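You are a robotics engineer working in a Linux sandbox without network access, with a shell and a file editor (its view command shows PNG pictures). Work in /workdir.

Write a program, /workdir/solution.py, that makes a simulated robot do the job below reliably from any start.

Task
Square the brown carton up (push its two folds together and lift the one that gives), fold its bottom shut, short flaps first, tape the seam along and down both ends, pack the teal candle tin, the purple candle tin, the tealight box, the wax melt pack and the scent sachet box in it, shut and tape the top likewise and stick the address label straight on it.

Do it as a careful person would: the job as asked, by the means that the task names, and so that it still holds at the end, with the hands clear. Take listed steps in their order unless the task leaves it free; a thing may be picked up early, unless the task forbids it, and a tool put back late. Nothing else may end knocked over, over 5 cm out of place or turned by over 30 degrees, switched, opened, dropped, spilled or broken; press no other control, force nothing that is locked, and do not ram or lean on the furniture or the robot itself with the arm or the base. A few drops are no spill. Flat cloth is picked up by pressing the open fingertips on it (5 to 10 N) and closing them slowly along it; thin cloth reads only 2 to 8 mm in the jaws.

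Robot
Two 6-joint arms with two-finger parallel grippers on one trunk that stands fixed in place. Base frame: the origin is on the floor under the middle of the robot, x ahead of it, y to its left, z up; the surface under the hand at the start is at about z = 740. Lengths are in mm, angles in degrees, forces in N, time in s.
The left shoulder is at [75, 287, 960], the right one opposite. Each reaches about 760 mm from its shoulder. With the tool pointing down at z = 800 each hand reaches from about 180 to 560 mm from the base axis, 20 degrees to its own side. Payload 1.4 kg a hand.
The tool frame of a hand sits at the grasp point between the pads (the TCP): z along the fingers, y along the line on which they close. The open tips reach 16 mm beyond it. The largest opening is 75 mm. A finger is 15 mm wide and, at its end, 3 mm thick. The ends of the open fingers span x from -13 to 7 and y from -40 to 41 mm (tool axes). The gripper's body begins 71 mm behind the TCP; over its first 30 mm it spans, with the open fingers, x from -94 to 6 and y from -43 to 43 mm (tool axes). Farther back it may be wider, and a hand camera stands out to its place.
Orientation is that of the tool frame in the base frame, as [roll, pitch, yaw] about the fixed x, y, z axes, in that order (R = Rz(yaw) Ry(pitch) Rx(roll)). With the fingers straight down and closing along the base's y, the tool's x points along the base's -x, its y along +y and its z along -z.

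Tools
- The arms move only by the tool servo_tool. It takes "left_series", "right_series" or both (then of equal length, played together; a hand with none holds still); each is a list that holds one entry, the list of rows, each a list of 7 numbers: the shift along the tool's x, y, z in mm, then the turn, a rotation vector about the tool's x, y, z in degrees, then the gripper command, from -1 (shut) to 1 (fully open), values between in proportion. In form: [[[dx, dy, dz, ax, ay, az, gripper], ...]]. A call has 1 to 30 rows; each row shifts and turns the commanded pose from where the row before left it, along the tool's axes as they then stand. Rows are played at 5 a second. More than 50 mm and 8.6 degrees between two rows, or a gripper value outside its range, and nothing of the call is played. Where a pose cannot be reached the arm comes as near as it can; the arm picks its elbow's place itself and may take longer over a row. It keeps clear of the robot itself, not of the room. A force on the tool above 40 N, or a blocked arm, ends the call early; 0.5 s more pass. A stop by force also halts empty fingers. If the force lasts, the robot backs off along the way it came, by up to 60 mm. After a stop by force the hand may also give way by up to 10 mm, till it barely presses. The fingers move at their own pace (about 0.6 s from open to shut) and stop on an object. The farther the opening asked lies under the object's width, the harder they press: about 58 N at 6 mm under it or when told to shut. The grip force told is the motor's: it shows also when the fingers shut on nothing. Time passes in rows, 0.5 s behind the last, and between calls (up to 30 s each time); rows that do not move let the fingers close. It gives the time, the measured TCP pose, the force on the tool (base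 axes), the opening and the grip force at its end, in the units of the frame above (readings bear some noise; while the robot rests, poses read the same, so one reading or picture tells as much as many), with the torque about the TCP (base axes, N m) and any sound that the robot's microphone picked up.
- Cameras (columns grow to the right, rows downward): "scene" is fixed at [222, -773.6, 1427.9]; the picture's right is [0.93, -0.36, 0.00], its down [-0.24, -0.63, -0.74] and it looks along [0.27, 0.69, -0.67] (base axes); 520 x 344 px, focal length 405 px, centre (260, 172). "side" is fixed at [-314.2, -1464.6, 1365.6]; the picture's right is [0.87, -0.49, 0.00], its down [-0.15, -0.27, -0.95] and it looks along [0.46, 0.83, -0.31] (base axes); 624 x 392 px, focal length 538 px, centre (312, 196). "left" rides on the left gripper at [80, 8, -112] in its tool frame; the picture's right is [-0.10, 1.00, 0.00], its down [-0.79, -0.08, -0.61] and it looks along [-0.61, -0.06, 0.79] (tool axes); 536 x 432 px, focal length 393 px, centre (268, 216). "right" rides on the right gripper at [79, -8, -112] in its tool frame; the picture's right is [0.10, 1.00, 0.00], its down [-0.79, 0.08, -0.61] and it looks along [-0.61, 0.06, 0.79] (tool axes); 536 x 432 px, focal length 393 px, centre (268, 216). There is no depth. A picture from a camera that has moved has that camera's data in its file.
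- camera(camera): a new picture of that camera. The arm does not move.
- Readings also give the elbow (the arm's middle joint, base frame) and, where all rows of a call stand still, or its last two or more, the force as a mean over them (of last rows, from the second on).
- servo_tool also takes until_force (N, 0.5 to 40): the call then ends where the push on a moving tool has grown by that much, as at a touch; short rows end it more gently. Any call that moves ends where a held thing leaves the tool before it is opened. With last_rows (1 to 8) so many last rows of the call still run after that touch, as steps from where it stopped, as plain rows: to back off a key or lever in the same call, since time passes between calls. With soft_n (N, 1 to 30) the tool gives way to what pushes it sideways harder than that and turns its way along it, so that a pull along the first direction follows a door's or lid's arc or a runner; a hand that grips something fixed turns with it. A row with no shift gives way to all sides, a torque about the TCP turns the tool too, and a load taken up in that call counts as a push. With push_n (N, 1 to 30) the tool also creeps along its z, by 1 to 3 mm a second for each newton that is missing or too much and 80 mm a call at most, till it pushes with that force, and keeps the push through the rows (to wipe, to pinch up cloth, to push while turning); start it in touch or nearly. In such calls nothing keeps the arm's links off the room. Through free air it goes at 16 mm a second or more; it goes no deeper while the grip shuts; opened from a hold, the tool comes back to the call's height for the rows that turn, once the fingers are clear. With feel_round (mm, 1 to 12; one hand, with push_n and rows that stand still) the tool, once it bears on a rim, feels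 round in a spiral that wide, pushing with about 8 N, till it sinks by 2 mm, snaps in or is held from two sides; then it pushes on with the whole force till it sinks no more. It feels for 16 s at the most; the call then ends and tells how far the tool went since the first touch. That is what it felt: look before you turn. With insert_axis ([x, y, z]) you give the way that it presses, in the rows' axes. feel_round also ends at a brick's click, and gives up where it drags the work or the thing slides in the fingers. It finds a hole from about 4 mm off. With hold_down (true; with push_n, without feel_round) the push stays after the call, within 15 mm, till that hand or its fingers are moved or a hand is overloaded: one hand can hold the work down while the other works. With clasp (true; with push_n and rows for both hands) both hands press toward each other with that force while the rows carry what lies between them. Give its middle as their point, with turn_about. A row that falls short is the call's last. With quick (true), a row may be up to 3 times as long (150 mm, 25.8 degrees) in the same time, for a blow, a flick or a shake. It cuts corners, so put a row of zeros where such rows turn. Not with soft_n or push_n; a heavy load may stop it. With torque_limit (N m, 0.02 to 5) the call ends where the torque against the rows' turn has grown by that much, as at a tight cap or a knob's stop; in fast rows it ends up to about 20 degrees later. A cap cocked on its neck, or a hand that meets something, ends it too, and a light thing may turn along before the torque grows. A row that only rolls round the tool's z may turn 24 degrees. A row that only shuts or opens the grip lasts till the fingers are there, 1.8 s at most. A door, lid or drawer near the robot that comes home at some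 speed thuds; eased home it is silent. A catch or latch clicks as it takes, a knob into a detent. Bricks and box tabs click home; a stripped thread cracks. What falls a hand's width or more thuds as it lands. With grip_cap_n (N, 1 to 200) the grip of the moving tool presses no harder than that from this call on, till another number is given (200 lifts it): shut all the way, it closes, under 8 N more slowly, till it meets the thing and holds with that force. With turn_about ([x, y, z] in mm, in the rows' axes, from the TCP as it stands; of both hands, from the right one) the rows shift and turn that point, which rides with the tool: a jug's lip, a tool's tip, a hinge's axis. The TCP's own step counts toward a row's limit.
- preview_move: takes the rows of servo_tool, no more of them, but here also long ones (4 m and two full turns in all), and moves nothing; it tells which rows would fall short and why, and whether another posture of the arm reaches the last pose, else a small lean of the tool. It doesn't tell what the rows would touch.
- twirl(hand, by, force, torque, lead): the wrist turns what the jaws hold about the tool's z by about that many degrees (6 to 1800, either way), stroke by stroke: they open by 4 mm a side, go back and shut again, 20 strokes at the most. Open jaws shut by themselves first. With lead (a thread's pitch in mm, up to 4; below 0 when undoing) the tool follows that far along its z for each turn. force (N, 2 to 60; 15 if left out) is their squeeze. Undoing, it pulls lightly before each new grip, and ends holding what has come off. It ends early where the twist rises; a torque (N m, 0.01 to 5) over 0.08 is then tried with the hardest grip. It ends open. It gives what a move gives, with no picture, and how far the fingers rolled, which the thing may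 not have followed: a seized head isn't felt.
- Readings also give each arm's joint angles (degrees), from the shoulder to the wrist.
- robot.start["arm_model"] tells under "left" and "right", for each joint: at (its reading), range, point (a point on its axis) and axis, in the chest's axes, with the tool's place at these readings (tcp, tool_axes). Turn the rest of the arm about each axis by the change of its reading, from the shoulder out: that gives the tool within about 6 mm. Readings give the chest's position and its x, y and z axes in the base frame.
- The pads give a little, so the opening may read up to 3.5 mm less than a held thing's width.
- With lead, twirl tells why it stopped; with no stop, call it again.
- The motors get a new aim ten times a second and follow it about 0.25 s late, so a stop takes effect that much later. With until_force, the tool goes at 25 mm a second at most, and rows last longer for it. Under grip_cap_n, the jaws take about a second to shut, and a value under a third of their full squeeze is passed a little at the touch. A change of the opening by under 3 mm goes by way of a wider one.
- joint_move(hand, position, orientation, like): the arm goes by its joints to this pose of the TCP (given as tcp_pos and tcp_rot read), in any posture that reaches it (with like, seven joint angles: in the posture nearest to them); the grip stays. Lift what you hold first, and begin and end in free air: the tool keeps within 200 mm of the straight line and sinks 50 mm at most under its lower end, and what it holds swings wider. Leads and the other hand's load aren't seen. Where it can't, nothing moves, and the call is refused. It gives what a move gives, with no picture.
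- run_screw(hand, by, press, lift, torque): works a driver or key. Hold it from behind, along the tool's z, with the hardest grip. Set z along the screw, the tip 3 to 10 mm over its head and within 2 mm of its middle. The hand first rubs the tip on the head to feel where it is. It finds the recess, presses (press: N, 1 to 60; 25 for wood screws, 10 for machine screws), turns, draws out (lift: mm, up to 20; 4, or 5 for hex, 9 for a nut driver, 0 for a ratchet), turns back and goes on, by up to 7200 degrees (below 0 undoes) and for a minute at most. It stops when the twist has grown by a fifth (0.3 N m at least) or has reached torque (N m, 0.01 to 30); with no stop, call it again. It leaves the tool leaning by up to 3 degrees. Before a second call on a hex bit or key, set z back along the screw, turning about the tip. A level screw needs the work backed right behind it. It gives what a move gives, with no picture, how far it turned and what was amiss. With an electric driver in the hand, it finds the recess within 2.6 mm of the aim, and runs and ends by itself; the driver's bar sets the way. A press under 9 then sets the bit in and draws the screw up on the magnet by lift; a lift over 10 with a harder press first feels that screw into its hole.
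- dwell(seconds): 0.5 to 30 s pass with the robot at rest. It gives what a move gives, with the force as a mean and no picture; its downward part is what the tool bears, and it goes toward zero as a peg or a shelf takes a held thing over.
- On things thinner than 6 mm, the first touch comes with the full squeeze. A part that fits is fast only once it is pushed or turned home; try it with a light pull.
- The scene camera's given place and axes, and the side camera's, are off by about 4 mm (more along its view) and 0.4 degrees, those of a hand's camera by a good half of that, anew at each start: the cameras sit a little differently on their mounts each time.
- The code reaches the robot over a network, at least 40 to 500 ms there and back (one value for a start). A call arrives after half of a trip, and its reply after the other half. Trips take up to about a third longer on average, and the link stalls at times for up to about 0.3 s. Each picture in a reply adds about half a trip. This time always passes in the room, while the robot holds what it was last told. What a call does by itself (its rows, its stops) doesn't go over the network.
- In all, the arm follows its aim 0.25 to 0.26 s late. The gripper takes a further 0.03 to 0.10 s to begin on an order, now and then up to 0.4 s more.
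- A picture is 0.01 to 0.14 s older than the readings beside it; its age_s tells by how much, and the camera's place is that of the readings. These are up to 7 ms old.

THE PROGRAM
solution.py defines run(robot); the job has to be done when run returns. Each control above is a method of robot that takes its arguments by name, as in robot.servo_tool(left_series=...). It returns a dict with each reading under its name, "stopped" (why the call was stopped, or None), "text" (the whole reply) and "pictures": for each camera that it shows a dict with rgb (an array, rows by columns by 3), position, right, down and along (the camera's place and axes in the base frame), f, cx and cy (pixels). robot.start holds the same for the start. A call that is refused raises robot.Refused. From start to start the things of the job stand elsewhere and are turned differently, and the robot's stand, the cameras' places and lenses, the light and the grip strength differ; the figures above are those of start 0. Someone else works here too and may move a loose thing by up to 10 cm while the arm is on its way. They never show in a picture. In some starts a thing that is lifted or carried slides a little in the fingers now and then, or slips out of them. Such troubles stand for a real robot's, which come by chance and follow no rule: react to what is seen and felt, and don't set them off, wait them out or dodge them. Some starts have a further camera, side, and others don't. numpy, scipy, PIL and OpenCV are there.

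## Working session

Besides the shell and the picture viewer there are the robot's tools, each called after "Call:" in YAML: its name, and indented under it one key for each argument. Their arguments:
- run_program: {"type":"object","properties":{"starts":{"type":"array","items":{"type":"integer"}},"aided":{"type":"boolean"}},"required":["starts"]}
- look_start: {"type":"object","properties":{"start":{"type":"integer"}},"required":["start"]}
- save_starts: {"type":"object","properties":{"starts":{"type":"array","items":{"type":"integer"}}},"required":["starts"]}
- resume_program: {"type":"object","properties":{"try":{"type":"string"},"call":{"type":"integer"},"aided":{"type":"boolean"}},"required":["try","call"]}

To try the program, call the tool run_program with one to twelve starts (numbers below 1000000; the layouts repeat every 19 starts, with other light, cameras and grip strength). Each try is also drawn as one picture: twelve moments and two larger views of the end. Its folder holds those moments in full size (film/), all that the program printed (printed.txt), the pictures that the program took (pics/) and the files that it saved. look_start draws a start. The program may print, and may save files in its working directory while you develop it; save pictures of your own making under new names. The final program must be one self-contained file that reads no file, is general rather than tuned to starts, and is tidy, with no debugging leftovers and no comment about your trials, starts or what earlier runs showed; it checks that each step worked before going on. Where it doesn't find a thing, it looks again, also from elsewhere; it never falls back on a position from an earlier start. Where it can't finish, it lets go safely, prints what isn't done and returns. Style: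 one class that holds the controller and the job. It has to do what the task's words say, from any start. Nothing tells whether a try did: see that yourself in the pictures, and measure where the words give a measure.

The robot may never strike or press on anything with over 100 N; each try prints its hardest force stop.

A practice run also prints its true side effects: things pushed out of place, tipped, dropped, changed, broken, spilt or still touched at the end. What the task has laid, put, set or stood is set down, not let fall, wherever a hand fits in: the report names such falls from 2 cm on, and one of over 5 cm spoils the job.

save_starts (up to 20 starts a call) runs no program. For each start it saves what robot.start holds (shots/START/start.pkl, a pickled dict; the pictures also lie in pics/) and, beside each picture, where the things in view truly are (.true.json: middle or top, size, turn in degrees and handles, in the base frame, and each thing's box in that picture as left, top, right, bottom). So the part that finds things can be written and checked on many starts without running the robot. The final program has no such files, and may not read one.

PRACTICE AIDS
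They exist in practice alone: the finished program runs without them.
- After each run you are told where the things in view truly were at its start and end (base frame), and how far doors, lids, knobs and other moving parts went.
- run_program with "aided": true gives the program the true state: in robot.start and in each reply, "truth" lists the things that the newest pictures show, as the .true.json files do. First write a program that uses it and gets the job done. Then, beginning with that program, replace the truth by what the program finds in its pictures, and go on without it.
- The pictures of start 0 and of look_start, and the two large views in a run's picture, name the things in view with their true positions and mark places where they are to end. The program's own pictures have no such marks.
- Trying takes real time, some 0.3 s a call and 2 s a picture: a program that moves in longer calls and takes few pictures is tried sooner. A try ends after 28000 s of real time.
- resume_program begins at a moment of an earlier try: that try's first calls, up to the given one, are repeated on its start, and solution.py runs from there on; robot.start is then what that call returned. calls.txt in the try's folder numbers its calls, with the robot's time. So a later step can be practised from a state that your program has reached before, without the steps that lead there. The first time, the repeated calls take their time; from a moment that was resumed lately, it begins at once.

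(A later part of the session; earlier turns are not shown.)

View /workdir/view/a.png

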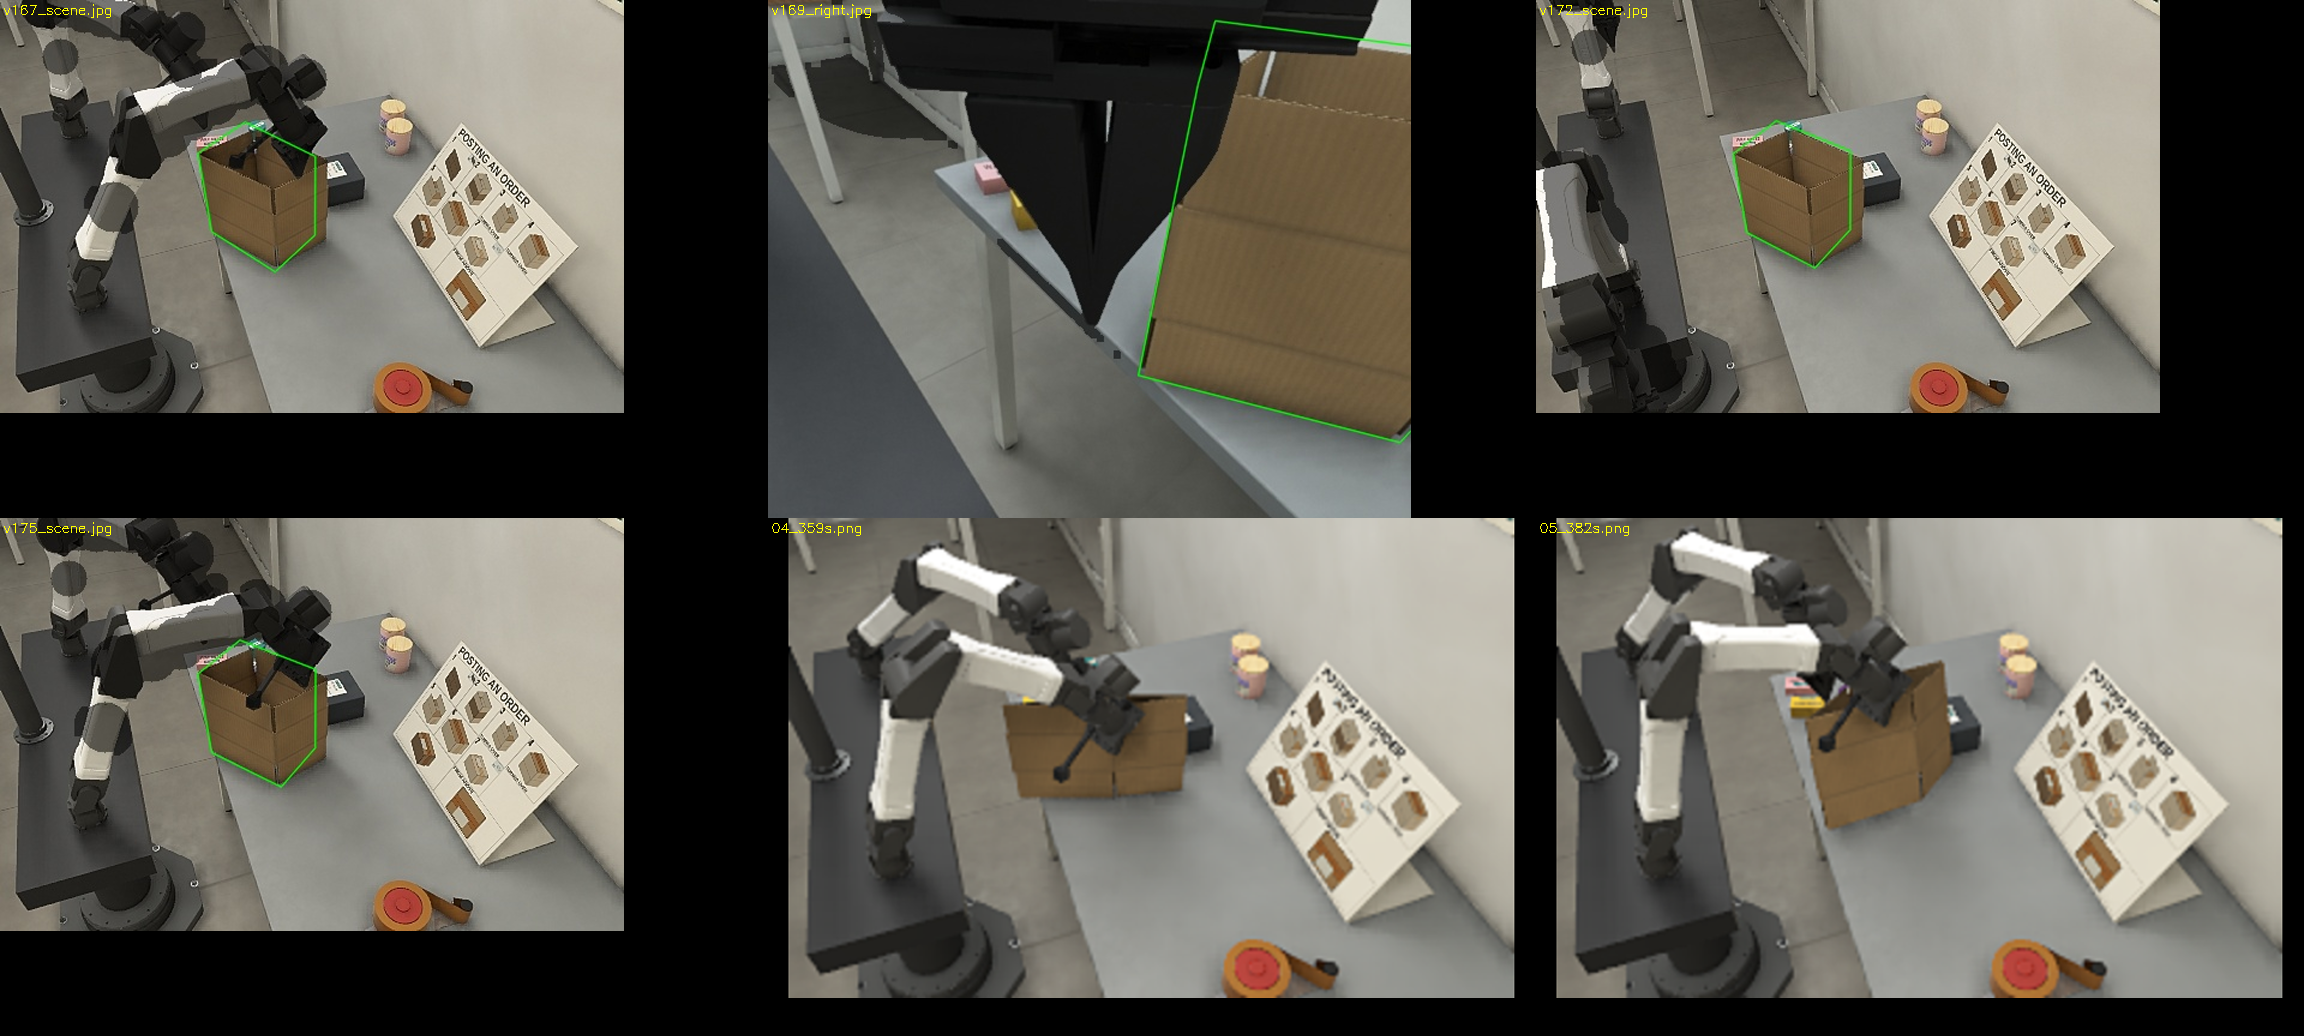

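```bash
cd /workdir; ls; wc -l src/*.py tools/* aid.py dev.py; cat src/a_head.py
```

```text
__pycache__
aid.py
dev.py
kin.py
packer.py
pics
runs
shots
solution.py
src
start0
tools
view
   313 src/a_head.py
   248 src/a_sight.py
   281 src/b_motion.py
   207 src/c_survey.py
   104 src/d_goods.py
   204 src/e_square.py
   225 src/f_carton.py
     2 tools/build.sh
    42 tools/cal.py
    46 tools/cal2.py
    38 tools/cal3.py
    19 tools/cal4.py
    23 tools/col.py
    11 tools/crop.py
    22 tools/fake.py
    15 tools/fitk.py
    14 tools/flipik.py
    17 tools/gunik.py
    18 tools/gunik2.py
    10 tools/guns.py
    23 tools/hull.py
    16 tools/hull2.py
    16 tools/kin0.py
     2 tools/last.sh
    23 tools/lay.py
     3 tools/logs.sh
    15 tools/mont.py
    11 tools/pics.py
    22 tools/plans.py
    22 tools/rect.py
    22 tools/sv.py
    28 tools/sv2.py
    14 tools/sv3.py
    15 tools/tab.py
    25 tools/work.py
    38 tools/work2.py
   127 aid.py
   127 dev.py
  2408 total
"""Squares a flat carton, shuts and tapes its bottom, packs it, shuts and tapes its top and labels it.

Lengths are in mm, angles in degrees and forces in N, in the robot's base frame.
A pose is a pair (position, rotation matrix).
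"""
from types import SimpleNamespace

import cv2
import numpy as np
from scipy import ndimage
from scipy.optimize import least_squares, minimize
from scipy.spatial.transform import Rotation

HANDS = ('left', 'right')
SIDE = {'left': 1, 'right': -1}
OTHER = {'left': 'right', 'right': 'left'}
TABLE = 740.0
UP = np.array([0.0, 0.0, 1.0])

# The arms
JOINT_LOW = np.array([-148, -88, 14, -88, 2, -118.0])
JOINT_HIGH = np.array([173, 118, 160, 88, 178, 118.0])
STIFFNESS = np.array([340, 370, 350, 17, 13, 10.0])      # N m / rad
LEVER = np.array([7, 7, 6, 4, 3, 2.0])                   # about how far a degree moves the hand
ARM_GAP = 12.0                                           # the arms let each other come no nearer
BODY = [((35, 0, 835), (125, 435, 25)), ((-50, 0, 1300), (30, 30, 450)),     # boxes: centre and half size
        ((60, 300, 900), (45, 45, 50)), ((60, -300, 900), (45, 45, 50))]
ARM_SPREAD = [0.4, 0.8, 1.0, 2, 2, 3, 0.6, 0.6, 1.5, 2, 2, 2]     # how far joints and tool are apt to be off
SCENE_SPREAD = [0.4, 0.4, 0.4, 4, 4, 8]
FLANGE = np.array([[0, 0, 1.0], [0, 1, 0], [-1, 0, 0]])
DOWN = np.diag([-1.0, 1, -1])
TIP = 16.0                                               # fingertips beyond the TCP
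OPEN = 75.0
CAMERA = np.array([80.0, 0, -112])                       # a hand's camera, in tool axes
SIGHT = np.array([-0.47, 0, 0.88])                       # and the line of sight that is freest of the fingers

# Balls that fill a hand, in tool axes: x, y, z, radius. A finger's y counts from its pad.
FINGER = np.array([[-3, 1, 11, 5], [-5, 2, 0, 6], [-6, 3, -14, 7], [-21, 2, -14, 6],
                   [-6, 6, -30, 9], [-27, 5, -30, 9], [-45, 4, -37, 6], [-7, 12, -53, 13],
                   [-33, 12, -53, 13], [-60, 11, -55, 11], [-85, 10, -60, 10.0]])
PALM = np.array([[x, y, -80, 12] for x in (-83, -57, -31, -6) for y in (-33, 0, 33)]
                + [[-44, 0, z, 30] for z in (-110, -140, -170)]
                + [[x, 0, -123, 7] for x in (10, 35, 60)] + [[92, 0, -120, 19.0]])
BEHIND = 42                                              # the last balls of a hull, behind the fingers' ends

# How the left and the right hand may stand when their fingertips push: yaw, pitch and roll
STANCES = [(-110, -20, 90), (-25, 10, 60), (-60, -15, 50), (-90, 0, 110), (-25, 10, 60), (-50, 15, 60)]

# The carton: half its length and width between the creases, a wall's height and a flap's length
HALF_LONG, HALF_WIDE, WALL, FLAP, CARD = 106.8, 76.7, 101.0, 76.0, 3.0
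FLAT_LONG = 362.0

# The tape gun, in its own axes (x from handle to nose, z off its side plate)
ROLLER = np.array([141.5, -50.5, 0.0])
GUN_GRIP = np.array([-42.0, -17, 0])
GUN_CENTRE = np.array([15.0, -5, 0])
GUN_HEIGHT = 29.0                                        # of its axes, when it lies on the table
GUN_WEIGHT = 3.5
GUN_BALLS = np.array([[*spot, z, 22.0] for z in (-8, 8) for spot in
                      ((73, 8), (54, 41), (16, 41), (-3, 8), (16, -25), (54, -25), (100, -25), (138, -45))]
                     + [[x, -17, 0, 18] for x in (-45, -75, -105, -140)])
# The way of its roller: along the seam, over the creases, the gun's lean, its push along the seam and its press down
TAPING = [(120, -55, 0, 0, 0), (120, -55, 0, -5, 0), (120, -20, 0, -5, -1), (120, 0, 0, -5, -1), (117, 10, 3, -4, 2),
          (107, 14, 6, -2, 5), (50, 14, 10, -2, 5), (0, 14, 20, -2, 5), (-60, 14, 35, -2, 5), (-107, 14, 48, -2, 4),
          (-117, 10, 50, 1, 3), (-120, 0, 50, 3, 2), (-120, -20, 50, 4, 2), (-120, -60, 50, 4, 2)]
CUTTING = [(-120, -60, 15, 4, 2)]

# Hue, saturation and brightness, where the table is grey with a brightness of 1
COLOURS = {'teal': ((160, 190), (0.28, 1), (0.15, 9)), 'purple': ((260, 325), (0.17, 1), (0.12, 9)),
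           'yellow': ((35, 56), (0.42, 1), (0.25, 9)), 'pink': ((-18, 15), (0.14, 0.5), (0.45, 9)),
           'green': ((95, 152), (0.12, 0.6), (0.3, 9)), 'red': ((-10, 14), (0.36, 1), (0.2, 9)),
           'brown': ((21, 37), (0.26, 1), (0.2, 9)), 'tape': ((18, 35), (0.56, 1), (0.2, 9)),
           'white': ((0, 360), (0, 0.2), (1.2, 9)), 'black': ((0, 360), (0, 0.35), (0, 0.62))}


class Failed(Exception):
    """A step could not be done."""


class Slipped(Exception):
    """What a hand should hold is not in it."""


def turn(axis, angle):
    """Rotation matrices about the x (0), y (1) or z (2) axis."""
    angle = np.radians(np.asarray(angle, float))
    i, j = (axis + 1) % 3, (axis + 2) % 3
    matrix = np.zeros(angle.shape + (3, 3))
    matrix[..., axis, axis] = 1
    matrix[..., i, i] = matrix[..., j, j] = np.cos(angle)
    matrix[..., j, i] = np.sin(angle)
    matrix[..., i, j] = -np.sin(angle)
    return matrix


def rx(angle):
    return turn(0, angle)


def ry(angle):
    return turn(1, angle)


def rz(angle):
    return turn(2, angle)


def vec(*values):
    return np.array(values, float)


def sin(angle):
    return np.sin(np.radians(angle))


def cos(angle):
    return np.cos(np.radians(angle))


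def wrap(angle, period=360.0):
    return (angle + period / 2) % period - period / 2


def capped(vector, length):
    return vector * length / max(length, np.linalg.norm(vector))


def points(x, y, z):
    return np.stack(np.broadcast_arrays(x, y, z), -1).astype(float)


def within(place, x, y, z):
    """Points on or over the table, given in the axes of a place: x, y and yaw."""
    return points(place[0] + x * cos(place[2]) - y * sin(place[2]),
                  place[1] + x * sin(place[2]) + y * cos(place[2]), TABLE + z)


def area(xs, ys, z):
    """The x, y and z of points that fill a rectangle."""
    x, y = np.meshgrid(*[np.linspace(*ends, int(np.ptp(ends) / 30) + 2) for ends in (xs, ys)])
    return np.array([x.ravel(), y.ravel(), np.full(x.size, z)])


def filled(rows, count):
    """Rows of numbers with count steps from each to the next."""
    rows = np.array(rows, float)
    stops = np.linspace(0, len(rows) - 1, (len(rows) - 1) * count + 1)
    return np.array([np.interp(stops, np.arange(len(rows)), column) for column in rows.T]).T


def grid(liked, ranges):
    """A liked place, followed by places that fill the ranges of x, y and yaw."""
    places = np.array(np.meshgrid(*[np.linspace(*ends, 9) for ends in ranges])).reshape(3, -1).T
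    return np.vstack([np.clip(liked, *np.transpose(ranges)), places])


def heading(vector):
    return np.degrees(np.arctan2(vector[..., 1], vector[..., 0]))


def tool(yaw, pitch=0.0, roll=0.0):
    """The tool pointing down; pitch leans the fingers toward the heading yaw, roll to its left."""
    return rz(yaw) @ ry(-np.asarray(pitch, float)) @ rx(roll) @ DOWN


def at_tip(point, rot):
    """The pose that has its fingertips at this point."""
    return point - TIP * rot[..., 2], rot


def shifted(pose, offset):
    return pose[0] + offset, pose[1]


def spelled(make, numbers):
    """For each hand, the list of poses that a maker of paths gives for these numbers."""
    return {hand: list(zip(pos[0], np.broadcast_to(rot[0], pos[0].shape + (3,))))
            for hand, (pos, rot) in make(*numbers[:, None, None]).items()}


def blend(start, end, share):
    step = Rotation.from_matrix(start[1].T @ end[1]).as_rotvec()
    return start[0] + (end[0] - start[0]) * share, start[1] @ Rotation.from_rotvec(step * share).as_matrix()


def apart(first, second):
    """The distance and the angle between two poses."""
    return (np.linalg.norm(first[0] - second[0]),
            np.degrees(Rotation.from_matrix(first[1].T @ second[1]).magnitude()))


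def forward(hand, joints):
    """The tool's pose, and the places of shoulder, elbow, the two wrist joints and the wrist's motor."""
    joints = np.asarray(joints, float)
    side = SIDE[hand]
    rot = rz(-side * joints[..., 0])
    shoulder = vec(60, 300 * side, 960) + rot @ vec(20, 0, 0)
    rot = rot @ ry(joints[..., 1])
    elbow = shoulder + rot @ vec(0, 0, 264)
    rot = rot @ ry(joints[..., 2] - 90)
    wrist = elbow + rot @ vec(245, 0, 60)
    rot = rot @ ry(joints[..., 3])
    knuckle = wrist + rot @ vec(74, 0, 0)
    motor = knuckle + rot @ vec(0, 0, 60)
    rot = rot @ rz(side * (joints[..., 4] - 90)) @ rx(-side * joints[..., 5])
    return (knuckle + rot @ vec(166.3, 0, -44), rot @ FLANGE), (shoulder, elbow, wrist, knuckle, motor)


def inverse(hand, pose):
    """The joint angles of a pose or of many; nan where the arm is too short."""
    pos, rot = pose
    side = SIDE[hand]
    knuckle = pos - 166.3 * rot[..., 2] - 44 * rot[..., 0] - vec(60, 300 * side, 960)
    swing = heading(knuckle)
    rest = rz(-swing) @ rot @ FLANGE.T
    yaw = np.degrees(np.arcsin(np.clip(rest[..., 1, 0], -1, 1)))
    pitch = wrap(np.degrees(np.arctan2(-rest[..., 2, 0], rest[..., 0, 0])) - 90) + 90
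    rest = np.swapaxes(ry(pitch) @ rz(yaw), -1, -2) @ rest
    roll = np.degrees(np.arctan2(rest[..., 2, 1], rest[..., 1, 1]))
    out = np.hypot(knuckle[..., 0], knuckle[..., 1]) - 20 - 74 * cos(pitch)
    rise = knuckle[..., 2] + 74 * sin(pitch)
    forearm = np.hypot(245, 60)
    with np.errstate(invalid='ignore'):
        bend = np.arccos((out ** 2 + rise ** 2 - 264 ** 2 - forearm ** 2) / (2 * 264 * forearm))
    lift = np.degrees(np.arctan2(out, rise) - np.arctan2(forearm * np.sin(bend), 264 + forearm * np.cos(bend)))
    elbow = np.degrees(bend + np.arctan2(60, 245))
    return np.stack([-side * swing, lift, elbow, pitch - lift - elbow + 90, 90 + side * yaw, -side * roll], -1)


def slack(joints):
    """How far the nearest joint is from its end; a nearly stretched elbow counts by the reach that is left."""
    reach = 250 * (1 - cos((joints[..., 2] - JOINT_LOW[2]) / 2)) - 2
    return np.nan_to_num(np.minimum(np.minimum(joints - JOINT_LOW, JOINT_HIGH - joints).min(-1), reach), nan=-99.0)


def stretch(hand, pose):
    """About how far a pose has the wrist from the shoulder."""
    return np.linalg.norm(pose[0] - pose[1] @ vec(44, 0, 230) - vec(60, 300 * SIDE[hand], 960), axis=-1)


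def levers(hand, joints, point):
    """How far a point that rides with the tool moves with each joint, in m / rad."""
    (pos, rot), _ = forward(hand, joints + np.degrees(1e-4) * np.eye(7, 6))
    moved = pos + rot @ (rot[6].T @ (point - pos[6]))
    return (moved[:6] - point) / 0.1


def loaded(hand, pose, *loads):
    """The aim at which the soft arm rests at this pose while it exerts the (point, force) loads."""
    joints = inverse(hand, pose)
    if slack(joints) < -20:
        return pose
    torque = sum(levers(hand, joints, point) @ force for point, force in loads)
    return forward(hand, np.clip(joints + np.degrees(torque / STIFFNESS), JOINT_LOW + 1, JOINT_HIGH - 1))[0]


def tip_of(pose):
    return pose[0] + TIP * pose[1][..., 2]


def pushing(hand, pose, force):
    """The aim for pushing with the fingertips."""
    return loaded(hand, pose, (tip_of(pose), force))


def hull(hand, joints, width=0.0, held=None):
    """Centres and radii of the balls that fill an arm, its hand and what that holds."""
    (pos, rot), (shoulder, elbow, wrist, knuckle, motor) = forward(hand, joints)
    finger = FINGER + vec(0, width / 2, 0, 0)
    fingers = np.stack([finger, finger * vec(1, -1, 1, 1)], 1).reshape(-1, 4)
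    balls = np.vstack(([] if held is None else [held]) + [fingers, PALM])
    centres = pos[..., None, :] + balls[:, :3] @ np.swapaxes(rot, -1, -2)
    links = [motor, (knuckle + wrist) / 2] + [wrist + (elbow - wrist) * k / 5 for k in range(6)]
    links += [(elbow + shoulder) / 2]
    return (np.float32(np.concatenate([centres, np.stack(links, -2)], -2)),
            np.float32(np.concatenate([balls[:, 3], [34, 36] + [38] * 7])))


def block(centre, rot, half):
    """A box that the hands keep clear of; centre and rot may differ from moment to moment."""
    return np.float32(centre)[..., None, :], np.float32(rot), np.float32(half)


def clearance(centres, radii, blocks):
    """The least distance between balls and boxes."""
    least = np.full(centres.shape[:-2], 999.0)
    for centre, rot, half in blocks:
        x, y, z = np.moveaxis(np.abs((centres - centre) @ rot) - half, -1, 0)
        distance = np.sqrt(np.maximum(x, 0) ** 2 + np.maximum(y, 0) ** 2 + np.maximum(z, 0) ** 2)
        distance += np.minimum(np.maximum(np.maximum(x, y), z), 0)
        least = np.minimum(least, (distance - radii).min(-1))
    return least


def spacing(first, second):
    """The least distance between two hulls."""
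    (a, ra), (b, rb) = first, second
    square = (a ** 2).sum(-1)[..., None] + (b ** 2).sum(-1)[..., None, :] - 2 * a @ np.swapaxes(b, -1, -2)
    return (np.sqrt(np.maximum(square, 0)) - ra[:, None] - rb).min((-1, -2))


def standing_blocks(place, top, short=0.0, long=0.0):
    """The walls of a standing carton and its upper flaps, which are folded in by these angles."""
    blocks = []
    for side, out, half, angle, drop in ((0, HALF_LONG, HALF_WIDE, short, 4), (90, HALF_WIDE, HALF_LONG, long, 0)):
        for outward, folded in zip(rz([place[2] + side + 180, place[2] + side]),
                                   angle if isinstance(angle, tuple) else (angle, angle)):
            foot = within(place, 0, 0, 0) + out * outward[:, 0]
            height = top - drop
            flap = outward @ ry(-np.asarray(folded))
            blocks += [block(foot + UP * height / 2, outward, (2, half, height / 2)),
                       block(foot + UP * height + flap[..., 2] * FLAP / 2, flap, (2, half, FLAP / 2))]
    return blocks
```

```bash
cd /workdir; cat src/a_sight.py
```

```text
def prism(length, width, low, high, middle=(0, 0)):
    """The corners of an upright box."""
    return np.array([[middle[0] + x * length / 2, middle[1] + y * width / 2, z]
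                     for x in (-1, 1) for y in (-1, 1) for z in (low, high)])


def drum(radius, low, high, middle=(0, 0)):
    """Points round the two rims of an upright cylinder."""
    return np.array([[middle[0] + radius * cos(angle), middle[1] + radius * sin(angle), z]
                     for angle in range(0, 360, 15) for z in (low, high)])


def placed(parts, place):
    """The parts of a thing that stands on the table at place: x, y and yaw."""
    return [part @ rz(place[2]).T + vec(place[0], place[1], TABLE) for part in parts]


def corrected(pose, error):
    """A pose turned and shifted in its own axes."""
    return pose[0] + pose[1] @ error[3:], pose[1] @ Rotation.from_rotvec(error[:3], degrees=True).as_matrix()


def true_pose(hand, pose, error):
    """Where a tool truly is that reads this pose, given the errors of its six joints and of its mount."""
    joints = inverse(hand, pose)
    return corrected(forward(hand, joints + error[:6])[0], error[6:]) if slack(joints) > -90 else pose


def read_pose(hand, pose, error):
    """What a tool reads that truly has this pose."""
    joints = inverse(hand, corrected(pose, -error[6:]))
    return forward(hand, joints - error[:6])[0] if slack(joints) > -90 else pose


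def true_camera(view, error):
    """The pose of a view's camera, given the error of its arm or of its mount."""
    if view.name not in HANDS:
        return corrected(view.stated, error)
    pos, rot = true_pose(view.name, view.tool, error)
    change = rot @ view.tool[1].T
    return pos + change @ (view.stated[0] - view.tool[0]), change @ view.stated[1]


def project(view, spots):
    """Where points show in a view, as columns and rows."""
    local = (spots - view.camera[0]) @ view.camera[1]
    return view.centre + view.focus * local[..., :2] / np.maximum(local[..., 2:], 10.0)


def cast(view, pixels, height):
    """Where the rays of these pixels come to a height."""
    pos, rot = view.camera
    rays = np.concatenate([(pixels - view.centre) / view.focus, np.ones(pixels.shape[:-1] + (1,))], -1) @ rot.T
    return pos + rays * (height - pos[2]) / np.minimum(rays[..., 2:], -1e-3)


def sample(view, image, spots):
    """The values of an image at points of the room; nan where they are hidden or out of view."""
    columns, rows = np.moveaxis(np.round(project(view, spots)).astype(int), -1, 0)
    inside = (columns >= 0) & (columns < image.shape[1]) & (rows >= 0) & (rows < image.shape[0])
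    columns, rows = columns * inside, rows * inside
    return np.where(inside & (view.clear[rows, columns] > 1), image[rows, columns], np.nan)


def brightening(views, lines, normals):
    """How much brighter the table is on one side of lines than on the other."""
    near, far = (np.array([sample(view, view.hsv[..., 2], lines + side * normals) for view in views])
                 for side in (1, -1))
    seen = np.isfinite(near + far)
    rise = np.where(seen, np.clip((near - far) / (near + far + 0.1), -0.12, 0.12), 0)
    return rise.sum((0, -1)) / (seen.sum((0, -1)) + 20)


def coloured(view, colour):
    """The mask of the pixels that have one of the COLOURS."""
    (first, last), (pale, strong), (dark, bright) = COLOURS[colour]
    hue, saturation, value = np.moveaxis(view.hsv, -1, 0)
    return (((hue - first) % 360 <= last - first) & (saturation >= pale) & (saturation <= strong)
            & (value >= dark) & (value <= bright))


def patches(view, colour):
    """A colour's mask without holes, and its patches' outlines but for the stretches that are hidden."""
    if colour not in view.patches:
        mask = np.uint8(coloured(view, colour) & (view.clear > 0))
        mask = cv2.morphologyEx(mask, cv2.MORPH_OPEN, np.ones((2, 2)), anchor=(0, 0))
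        mask = cv2.morphologyEx(np.roll(mask, (1, 1), (0, 1)), cv2.MORPH_CLOSE, np.ones((3, 3)))
        contours = sorted(cv2.findContours(mask, cv2.RETR_EXTERNAL, cv2.CHAIN_APPROX_NONE)[0], key=len)[::-1]
        cv2.drawContours(mask, contours, -1, 1, cv2.FILLED)
        outlines = [spots[view.clear[spots[:, 1], spots[:, 0]] > 3] for spots in (c[:, 0] for c in contours)]
        view.patches[colour] = mask, [spots[::len(spots) // 150 + 1] for spots in outlines if len(spots) > 12]
    return view.patches[colour]


def outside(pixels, spots):
    """How far pixels lie outside the convex hull of points; below 0 within it."""
    corners = spots[cv2.convexHull(np.float32(spots), returnPoints=False)[:, 0]]
    edges = np.roll(corners, -1, 0) - corners
    normals = edges[:, ::-1] * (1, -1) / (np.linalg.norm(edges, axis=1)[:, None] + 1e-9)
    return (pixels @ normals.T - (corners * normals).sum(1)).max(1)


def misfit(view, pixels, parts):
    """How far the pixels of a patch's rim lie from the outline of a thing made of convex parts."""
    return np.min([outside(pixels, project(view, part)) for part in parts], 0) + 1.0


def magnification(view, parts):
    """Pixels to the mm."""
    return view.focus / max((parts[0].mean(0) - view.camera[0]) @ view.camera[1][:, 2], 60.0)


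def rim(view, colour, parts, gate):
    """The pixels of a colour's outlines that lie within gate mm of a thing's outline."""
    pixels = np.vstack(patches(view, colour)[1] + [np.zeros((0, 2))])
    return pixels[np.abs(misfit(view, pixels, parts)) < gate * magnification(view, parts) + 1.5]


def refine(residuals, numbers, expected, spread, rounds):
    """The numbers that make the residuals (pixels) small but for strays, and keep near what is expected."""
    numbers = np.array(numbers, float)
    for _ in range(rounds):
        errors = residuals(numbers)
        slopes = np.array([residuals(numbers + step) - errors for step in 0.02 * np.eye(len(numbers))]) / 0.02
        weights = 1 / (1 + (errors / (1 + 2 * np.median(np.abs(errors)) if len(errors) else 1)) ** 2)
        pull = 1 / np.broadcast_to(spread, len(numbers)) ** 2
        step = np.linalg.solve(slopes * weights @ slopes.T + np.diag(pull),
                               slopes * weights @ errors + pull * (numbers - expected))
        numbers -= step
        if np.abs(step).max() < 0.1:
            break
    return numbers


def fit(views, colour, shape, guess, gates=(30, 10, 4)):
    """The numbers, near a guess, for which shape gives the parts that match a colour's outlines."""
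    numbers = guess
    for gate in gates:
        rims = [(view, rim(view, colour, shape(numbers), gate)) for view in views]

        def residuals(trial):
            parts = shape(trial)
            return np.concatenate([misfit(view, pixels, parts) for view, pixels in rims])

        numbers = refine(residuals, numbers, guess, 6.0, 5)
    return numbers


def match(views, colour, parts):
    """How well a thing agrees with a colour along its outline (1 at best), and the share of that which is seen."""
    inner, outer, share = [], [], 0.0
    for view in views:
        size = magnification(view, parts)
        outlines = [project(view, part) for part in parts]
        ring = []
        for spots in outlines:
            corners = spots[cv2.convexHull(np.float32(spots), returnPoints=False)[:, 0]]
            closed = np.vstack([corners, corners[:1]])
            run = np.concatenate([[0], np.cumsum(np.linalg.norm(np.diff(closed, axis=0), axis=1))])
            stops = np.linspace(0, run[-1], 61)
            ring.append(np.stack([np.interp(stops, run, closed[:, k]) for k in (0, 1)], -1))
        middles = np.vstack([(spots[1:] + spots[:-1]) / 2 for spots in ring])
        steps = np.vstack([np.diff(spots, axis=0) for spots in ring])
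        normals = steps[:, ::-1] * (1, -1) / (np.linalg.norm(steps, axis=1)[:, None] + 1e-9) * (1.5 + 3 * size)
        bare = np.min([outside(middles + normals, spots) for spots in outlines], 0) > 0
        columns, rows = np.round(np.stack([middles - normals, middles + normals])[:, bare]).astype(int).transpose(2, 0, 1)
        height, width = view.clear.shape
        columns, rows = np.clip(columns, 0, width - 1), np.clip(rows, 0, height - 1)
        seen = (view.clear[rows, columns] > 1).all(0)
        within, without = patches(view, colour)[0][rows, columns][:, seen]
        inner += list(within)
        outer += list(without)
        share += seen.mean()
    return (np.mean(np.array(inner) > np.array(outer)) if inner else 0.0), share


def cover(view, colour, parts):
    """The share of a thing's inside that shows its colour; what is hidden counts half."""
    mask = patches(view, colour)[0]
    return np.mean([np.nan_to_num(sample(view, mask, (part + part.mean(0)) / 2), nan=0.5).mean() for part in parts])


def search(view, colour, parts):
    """The places at which a thing matches a patch of its colour in a view, each with a mark for the match."""
    found = []
    for pixels in patches(view, colour)[1][:6]:
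        guesses = []
        for part in parts:
            middle = part.mean(0)
            spots = cast(view, pixels, TABLE + middle[2])
            centre = (spots.min(0) + spots.max(0)) / 2
            span = np.ptp(spots, axis=0).max() / np.ptp(part, axis=0).max()
            if 0.3 < span < 3 and 120 < centre[0] < 900 and -850 < centre[1] < 560:
                yaws = range(-180, 180, 10) if len(parts) > 1 else range(-90, 90, 15) if len(part) < 24 else [0]
                shifts = (-45, 0, 45) if np.ptp(part[:, 0]) > 300 else [0]
                guesses += [vec(*(centre - rz(yaw) @ middle)[:2], yaw) + (x, y, 0)
                            for yaw in yaws for x in shifts for y in shifts]

        def cost(place):
            there = placed(parts, place)
            errors = np.abs(misfit(view, pixels, there)) / magnification(view, there)
            return np.minimum(errors, 30).mean() - 30 * cover(view, colour, there)

        if guesses:
            place = fit([view], colour, lambda place: placed(parts, place), min(guesses, key=cost), (30, 12, 5))
            agreed, share = match([view], colour, placed(parts, place))
            if agreed > 0.6 and share > 0.3:
                found.append((place, (agreed - 0.6) / 0.4 * share))
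    return found


def consensus(views, colour, parts, behind):
    """The (view, place) finds of a thing that agree with each other, the most telling one first.

    What lies at a greater x than behind is no part of the job.
    """
    found = [(view, *find) for view in views for find in search(view, colour, parts) if find[0][0] < behind]
    if not found:
        return []
    spots = np.array([place[:2] for _, place, _ in found])
    marks = vec(*[mark for *_, mark in found]) ** 2
    gaps = np.linalg.norm(spots[:, None] - spots, axis=-1)
    best = found[(marks * (1 + 3 * np.exp(-(gaps / 45) ** 2) @ marks)).argmax()][1]
    period = 360 if len(parts) > 1 else 180 if len(parts[0]) < 24 else 1
    agreeing = {}
    for view, place, mark in sorted(found, key=lambda find: (find[1] is not best, -find[2])):
        if np.linalg.norm((place - best)[:2]) < 60 and abs(wrap(place[2] - best[2], period)) < 15:
            agreeing.setdefault(id(view), (view, place))
    return list(agreeing.values())


# Each thing's colour and its convex parts
TEAL, PURPLE, TEALIGHTS, WAX, SACHET = ('teal candle tin', 'purple candle tin', 'tealight box', 'wax melt pack',
                                        'scent sachet box')
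CARTON, GUN, LABEL = 'carton', 'tape gun', 'label'
GOODS = (TEAL, PURPLE, TEALIGHTS, WAX, SACHET)
SHAPES = {TEAL: ('teal', [drum(26, 0, 38)]), PURPLE: ('purple', [drum(26, 0, 38)]),
          TEALIGHTS: ('yellow', [prism(82, 42, 0, 36)]), WAX: ('pink', [prism(90, 46, 0, 24)]),
          SACHET: ('green', [prism(60, 40, 0, 22)]), CARTON: ('brown', [prism(362, 250, 0, 9)]),
          GUN: ('red', [drum(37, 50, 52, (35, 8)), prism(131, 21, 12, 41, (-91, -18))]),
          LABEL: ('white', [prism(102, 62, 74, 75)])}
# The room that things take up, where that is more than their colour shows
BULK = {GUN: [prism(116, 116, 0, 58, (35, 8)), prism(131, 24, 0, 42, (-91, -18)), prism(110, 70, 0, 54, (112, -32))],
        LABEL: [prism(122, 120, 0, 75, (35, 0)), prism(100, 60, 72, 77)]}
LOOKOUTS = [('left', (330, 300)), ('left', (560, 300)), ('left', (700, 120)), ('right', (640, -80)),
            ('right', (330, -30)), ('right', (560, -620)), ('right', (350, -620)), ('right', (450, -300))]
```

```bash
cd /workdir; cat src/b_motion.py
```

```text
def gun_rotation(trail, lean):
    """The gun nose down, its nose leaning by this much toward the heading that it leaves the tape at."""
    return rz(trail) @ rx(90) @ rz(np.asarray(lean, float) - 90)


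class Packer:
    """The controller and the job."""

    def __init__(self, robot):
        self.robot = robot
        self.state = robot.start
        self.error = {'left': np.zeros(12), 'right': np.zeros(12), 'scene': np.zeros(6)}
        self.command = {hand: self.reading(hand) for hand in HANDS}
        self.aim = dict(self.command)
        self.sag = {hand: np.zeros(3) for hand in HANDS}
        self.weight = dict.fromkeys(HANDS)
        self.grip = {hand: OPEN if self.width(hand) > OPEN - 5 else 0.0 for hand in HANDS}
        self.held = dict.fromkeys(HANDS)
        self.holding = set()
        self.empty = dict.fromkeys(HANDS, 5.0)
        self.grey = {}
        self.places = {}
        self.shapes = dict(SHAPES)
        self.random = np.random.default_rng(1)
        self.blocks = {'table': [block((500, 0, TABLE - 50), np.eye(3), (700, 1200, 50))],
                       'robot': [block(centre, np.eye(3), half) for centre, half in BODY]}

    # Readings

    def reading(self, hand):
        rot = Rotation.from_euler('xyz', self.state[hand + '_tcp_rot'], degrees=True).as_matrix()
        return vec(*self.state[hand + '_tcp_pos']), rot

    def pose(self, hand):
        return true_pose(hand, self.reading(hand), self.error[hand])

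    def lag(self, hand):
        return tip_of(self.aim[hand]) - self.tip(hand)

    def tip(self, hand):
        return tip_of(self.pose(hand))

    def width(self, hand):
        return self.state[hand + '_grip_width']

    def joints(self, hand):
        return inverse(hand, self.pose(hand))

    def slack(self, hand, joints):
        """How far the nearest joint is from its end, or the hand's camera from its own upper arm."""
        (pos, rot), (shoulder, elbow, *_) = forward(hand, np.nan_to_num(joints))
        gaps = [np.linalg.norm(pos + rot @ CAMERA - shoulder - share * (elbow - shoulder), axis=-1)
                for share in (0, 0.25, 0.5)]
        return np.minimum(slack(joints - self.error[hand][:6]), (np.min(gaps, 0) - 70) / 3)

    def force(self, hand):
        return vec(*self.state.get(hand + '_mean force', self.state[hand + '_wrist_force']))

    def effort(self, hand):
        """The push of the fingertips, told from how far they stay behind their aim."""
        lever = levers(hand, self.joints(hand), self.tip(hand))
        give = 1000 * lever.T @ (lever / STIFFNESS[:, None])
        return np.linalg.solve(give, self.lag(hand))

    # Motion

    def order(self, hand, aim):
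        """What to tell a soft arm so that it comes to rest at its aim."""
        if self.weight[hand] is not None:
            aim = loaded(hand, aim, (aim[0] + aim[1] @ self.weight[hand], GUN_WEIGHT * UP))
        return read_pose(hand, (aim[0] + self.sag[hand], aim[1]), self.error[hand])

    def play(self, paths, step=40.0, rest=0, **options):
        """Moves the hands together through their lists of aims. Returns why they stopped short, or None."""
        dense = {hand: [self.command[hand]] for hand in paths}
        for goals in zip(*paths.values()):
            goals = [self.order(hand, goal) for hand, goal in zip(paths, goals)]
            gaps = np.array([apart(dense[hand][-1], goal) for hand, goal in zip(paths, goals)])
            count = max(1, int(np.ceil((gaps / (step, min(8.0, step / 3))).max())))
            for hand, goal in zip(paths, goals):
                start = dense[hand][-1]
                dense[hand] += [blend(start, goal, (k + 1) / count) for k in range(count)]
        self.aim.update({hand: path[-1] for hand, path in paths.items()})
        rows = {}
        for hand, poses in dense.items():
            poses += poses[-1:] * rest
            rows[hand] = [[*(a[1].T @ (b[0] - a[0])).tolist(),
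                           *Rotation.from_matrix(a[1].T @ b[1]).as_rotvec(degrees=True).tolist(),
                           float(2 * self.grip[hand] / OPEN - 1)] for a, b in zip(poses, poses[1:])]
        count = len(next(iter(rows.values())))
        for first in range(0, count, 30):
            self.state = self.robot.servo_tool(
                **{hand + '_series': [rows[hand][first:first + 30]] for hand in rows}, **options)
            self.command.update({hand: dense[hand][min(first + 30, count)] for hand in paths})
            short = [hand for hand in paths if any(key.startswith(hand + ' hand out') for key in self.state)]
            for hand in HANDS if self.state['stopped'] else short:
                self.command[hand] = self.reading(hand)
            if self.state['stopped'] or short:
                self.aim.update({hand: self.pose(hand) for hand in (HANDS if self.state['stopped'] else paths)})
            if any(self.held[hand] is not None and self.width(hand) < self.empty[hand] for hand in HANDS):
                raise Slipped
            if self.state['stopped'] or short:
                return self.state['stopped'] or 'out of reach'
        return None

    def move(self, hand, *poses, **options):
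        return self.play({hand: poses}, **options)

    def shift(self, hand, offset, **options):
        return self.move(hand, shifted(self.aim[hand], offset), **options)

    def follow(self, paths, limit, tries=3):
        """Leads fingertips along poses against what resists them, with up to this force. Returns their lag."""
        for goals in zip(*paths.values()):
            for _ in range(tries):
                self.play({hand: [pushing(hand, goal, capped(self.effort(hand), limit))]
                           for hand, goal in zip(paths, goals)}, step=10)
                lag = max(np.linalg.norm(tip_of(goal) - self.tip(hand)) for hand, goal in zip(paths, goals))
                if lag < 5:
                    break
        return lag

    def feel(self, steps, count, give):
        """Moves hands by their steps until their fingertips stay behind by give. Returns where they met something."""
        lags = {hand: [] for hand in steps}
        met = {}
        for _ in range(count):
            moving = [hand for hand in steps if hand not in met]
            stopped = self.play({hand: [shifted(self.aim[hand], steps[hand])] for hand in moving})
            for hand in moving:
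                way = steps[hand] / np.linalg.norm(steps[hand])
                lags[hand].append(self.lag(hand) @ way)
                behind = lags[hand][-1] - min(lags[hand])
                if stopped or behind > give:
                    met[hand] = self.tip(hand) - 0.45 * behind * way
                    self.sag[hand] += np.clip(min(lags[hand]), -3, 3) * way
                elif behind < 1.5:
                    self.sag[hand] += 0.7 * (self.lag(hand) - lags[hand][-1] * way)
            if len(met) == len(steps):
                return met
        return None

    def wait(self, seconds):
        self.state = self.robot.dwell(seconds=seconds)

    def set_grip(self, hand, width, **options):
        self.grip[hand] = width
        self.move(hand, self.aim[hand], **options)

    def obstacles(self, *ignored):
        return [item for name, items in self.blocks.items() if name not in ignored for item in items]

    def hull(self, hand, joints=None, width=None):
        return hull(hand, self.joints(hand) if joints is None else joints,
                    self.grip[hand] if width is None else width, self.held[hand])

    def room(self, hand, joints, width=None):
        """For each posture, how far the arm stays from things, from the other arm and from its joints' ends."""
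        joints = np.nan_to_num(joints, nan=-999.0)
        balls = self.hull(hand, joints, width)
        return np.minimum.reduce([clearance(*balls, self.obstacles()), 4 * self.slack(hand, joints),
                                  spacing(balls, self.hull(OTHER[hand])) - ARM_GAP])

    def route(self, hand, start, goal):
        """Joint postures that lead from start to goal clear of everything."""
        def line(first, second):
            count = int(np.abs((second - first) * LEVER).sum() / 15) + 2
            return first + (second - first) * np.linspace(0, 1, count)[:, None]

        def free(first, second):
            path = line(first, second)
            needed = np.minimum.reduce([np.full(len(path), wanted)] + [
                have - 2 + 0.15 * np.abs((path - end) * LEVER).sum(-1) for end, have in ends])
            return (self.room(hand, path) >= needed).all()

        ends = [(end, self.room(hand, end)) for end in (start, goal)]
        for wanted in (30.0, 15.0, 6.0):
            if free(start, goal):
                return line(start, goal)
            trees = [[[start]], [[goal]]]
            for attempt in range(250):
                grown, other = trees[attempt % 2], trees[1 - attempt % 2]
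                branch = grown[self.random.integers(len(grown))]
                pos, rot = forward(hand, branch[-1])[0]
                node = inverse(hand, (pos + self.random.normal((0, 0, 50), 50), rot))
                if slack(node) < 3 or attempt % 3 == 2:
                    node = branch[-1] + self.random.normal(0, (15, 12, 12, 25, 25, 30))
                if not free(branch[-1], node):
                    continue
                grown.append(branch + [node])
                for twig in sorted(other, key=lambda twig: np.abs((twig[-1] - node) * LEVER).sum())[:2]:
                    if free(node, twig[-1]):
                        nodes = (branch + [node] + twig[::-1])[::1 if attempt % 2 == 0 else -1]
                        path = []
                        while len(nodes) > 1:
                            far = next(k for k in range(len(nodes) - 1, 0, -1)
                                       if k == 1 or free(nodes[0], nodes[k]))
                            path.append(line(nodes[0], nodes[far]))
                            nodes = nodes[far:]
                        return np.vstack(path)
        raise Failed(f'the {hand} hand finds no free way')

    def travel(self, hand, goal, step=40.0):
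        """Takes a hand through free air to a pose."""
        target = inverse(hand, goal)
        if self.slack(hand, target) < 0:
            raise Failed(f'the {hand} hand cannot reach where it has to go')
        for _ in range(3):
            start = inverse(hand, self.aim[hand])
            path = self.route(hand, start if slack(start) > 0 else self.joints(hand), target)
            poses = [self.aim[hand]]
            dense = list(zip(*forward(hand, path)[0]))
            for pose, following in zip(dense, dense[1:]):
                distance, angle = apart(poses[-1], following)
                if distance > step or angle > min(8.0, step / 3):
                    poses.append(pose)
            if not self.move(hand, *poses[1:], goal, step=step):
                self.sag[hand] = capped(self.sag[hand] + self.lag(hand), 10)
                return
        raise Failed(f'the {hand} hand was stopped on its way')

    def rate(self, paths, solid, touched, width):
        """Marks for alternative paths, given for each hand as poses [alternative, moment].

        A mark of 1 means room enough; below 0 something is in the way. There are marks for the joints' ends,
        for the blocks and for the other arm. The fingers' ends may meet the touched blocks.
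        """
        joints = {hand: inverse(hand, path) for hand, path in paths.items()}
        marks = [np.fmax(self.slack(hand, joints[hand]) / 12, -2 - stretch(hand, paths[hand]) / 200).min(-1)
                 for hand in paths]
        able = np.min(marks, 0) > -1.5
        hulls = [self.hull(hand, angles[able], width) for hand, angles in joints.items()]
        rooms = [np.minimum(clearance(centres, radii, solid) / 15,
                            clearance(centres[..., -BEHIND:, :], radii[-BEHIND:], touched) / 10)
                 for centres, radii in hulls]
        hulls += [self.hull(hand) for hand in self.holding if hand not in paths]
        for room in rooms + [(spacing(hulls[0], other) - ARM_GAP) / 15 for other in hulls[1:]]:
            marks.append(np.full(len(able), -5.0))
            marks[-1][able] = room.min(-1)
        return np.minimum(marks, 1)

    def plan(self, make, ranges, solid, touched=(), width=None):
        """Searches for the numbers with which make gives the paths that have the most room.

        Each range is (lowest, liked, highest). Returns the numbers and their lowest mark.
        """
        low, liked, high = np.array(ranges, float).T
        numbers = np.vstack([liked, self.random.triangular(low, liked, high, (400, len(low)))])
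        elite, scores = np.zeros((0, len(low))), np.zeros((0, 2))
        for attempt in range(14):
            marks = self.rate(make(*numbers.T[..., None]), solid, touched, width)
            cost = (((numbers - liked) / (high - low)) ** 2).sum(-1)
            scores = np.vstack([scores, np.stack([marks.min(0) + 0.3 * marks.sum(0) - cost, marks.min(0)], -1)])
            order = np.argsort(-scores[:, 0])[:24]
            elite, scores = np.vstack([elite, numbers])[order], scores[order]
            if attempt >= 3 and scores[0, 1] > 0.9:
                break
            first, second, third = elite[self.random.integers(len(elite), size=(3, 90))]
            numbers = first + 0.5 * (second - third) + self.random.normal(0, 0.02, first.shape) * (high - low)
            numbers = np.clip(numbers, low, high)
        return elite[0], scores[0, 1]

    def gather(self, poses, width=0.0):
        """Takes one hand or both through free air to their poses."""
        for hand in poses:
            self.grip[hand] = width
        for hand in set(HANDS) - set(poses) - self.holding:
            if spacing(self.hull(hand), self.hull(OTHER[hand], inverse(OTHER[hand], poses[OTHER[hand]]))) < 60:
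                self.park(hand)
        for hand in sorted(poses, key=lambda hand: -self.room(hand, inverse(hand, poses[hand]))):
            self.travel(hand, poses[hand])

    def settle(self, hand, goal, **options):
        """Moves a hand to a pose in free air and makes up for what it stays short of it."""
        self.move(hand, goal, **options)
        for _ in range(2):
            if np.linalg.norm(self.lag(hand)) > 1.5:
                self.sag[hand] = capped(self.sag[hand] + self.lag(hand), 12)
                self.move(hand, goal)
```

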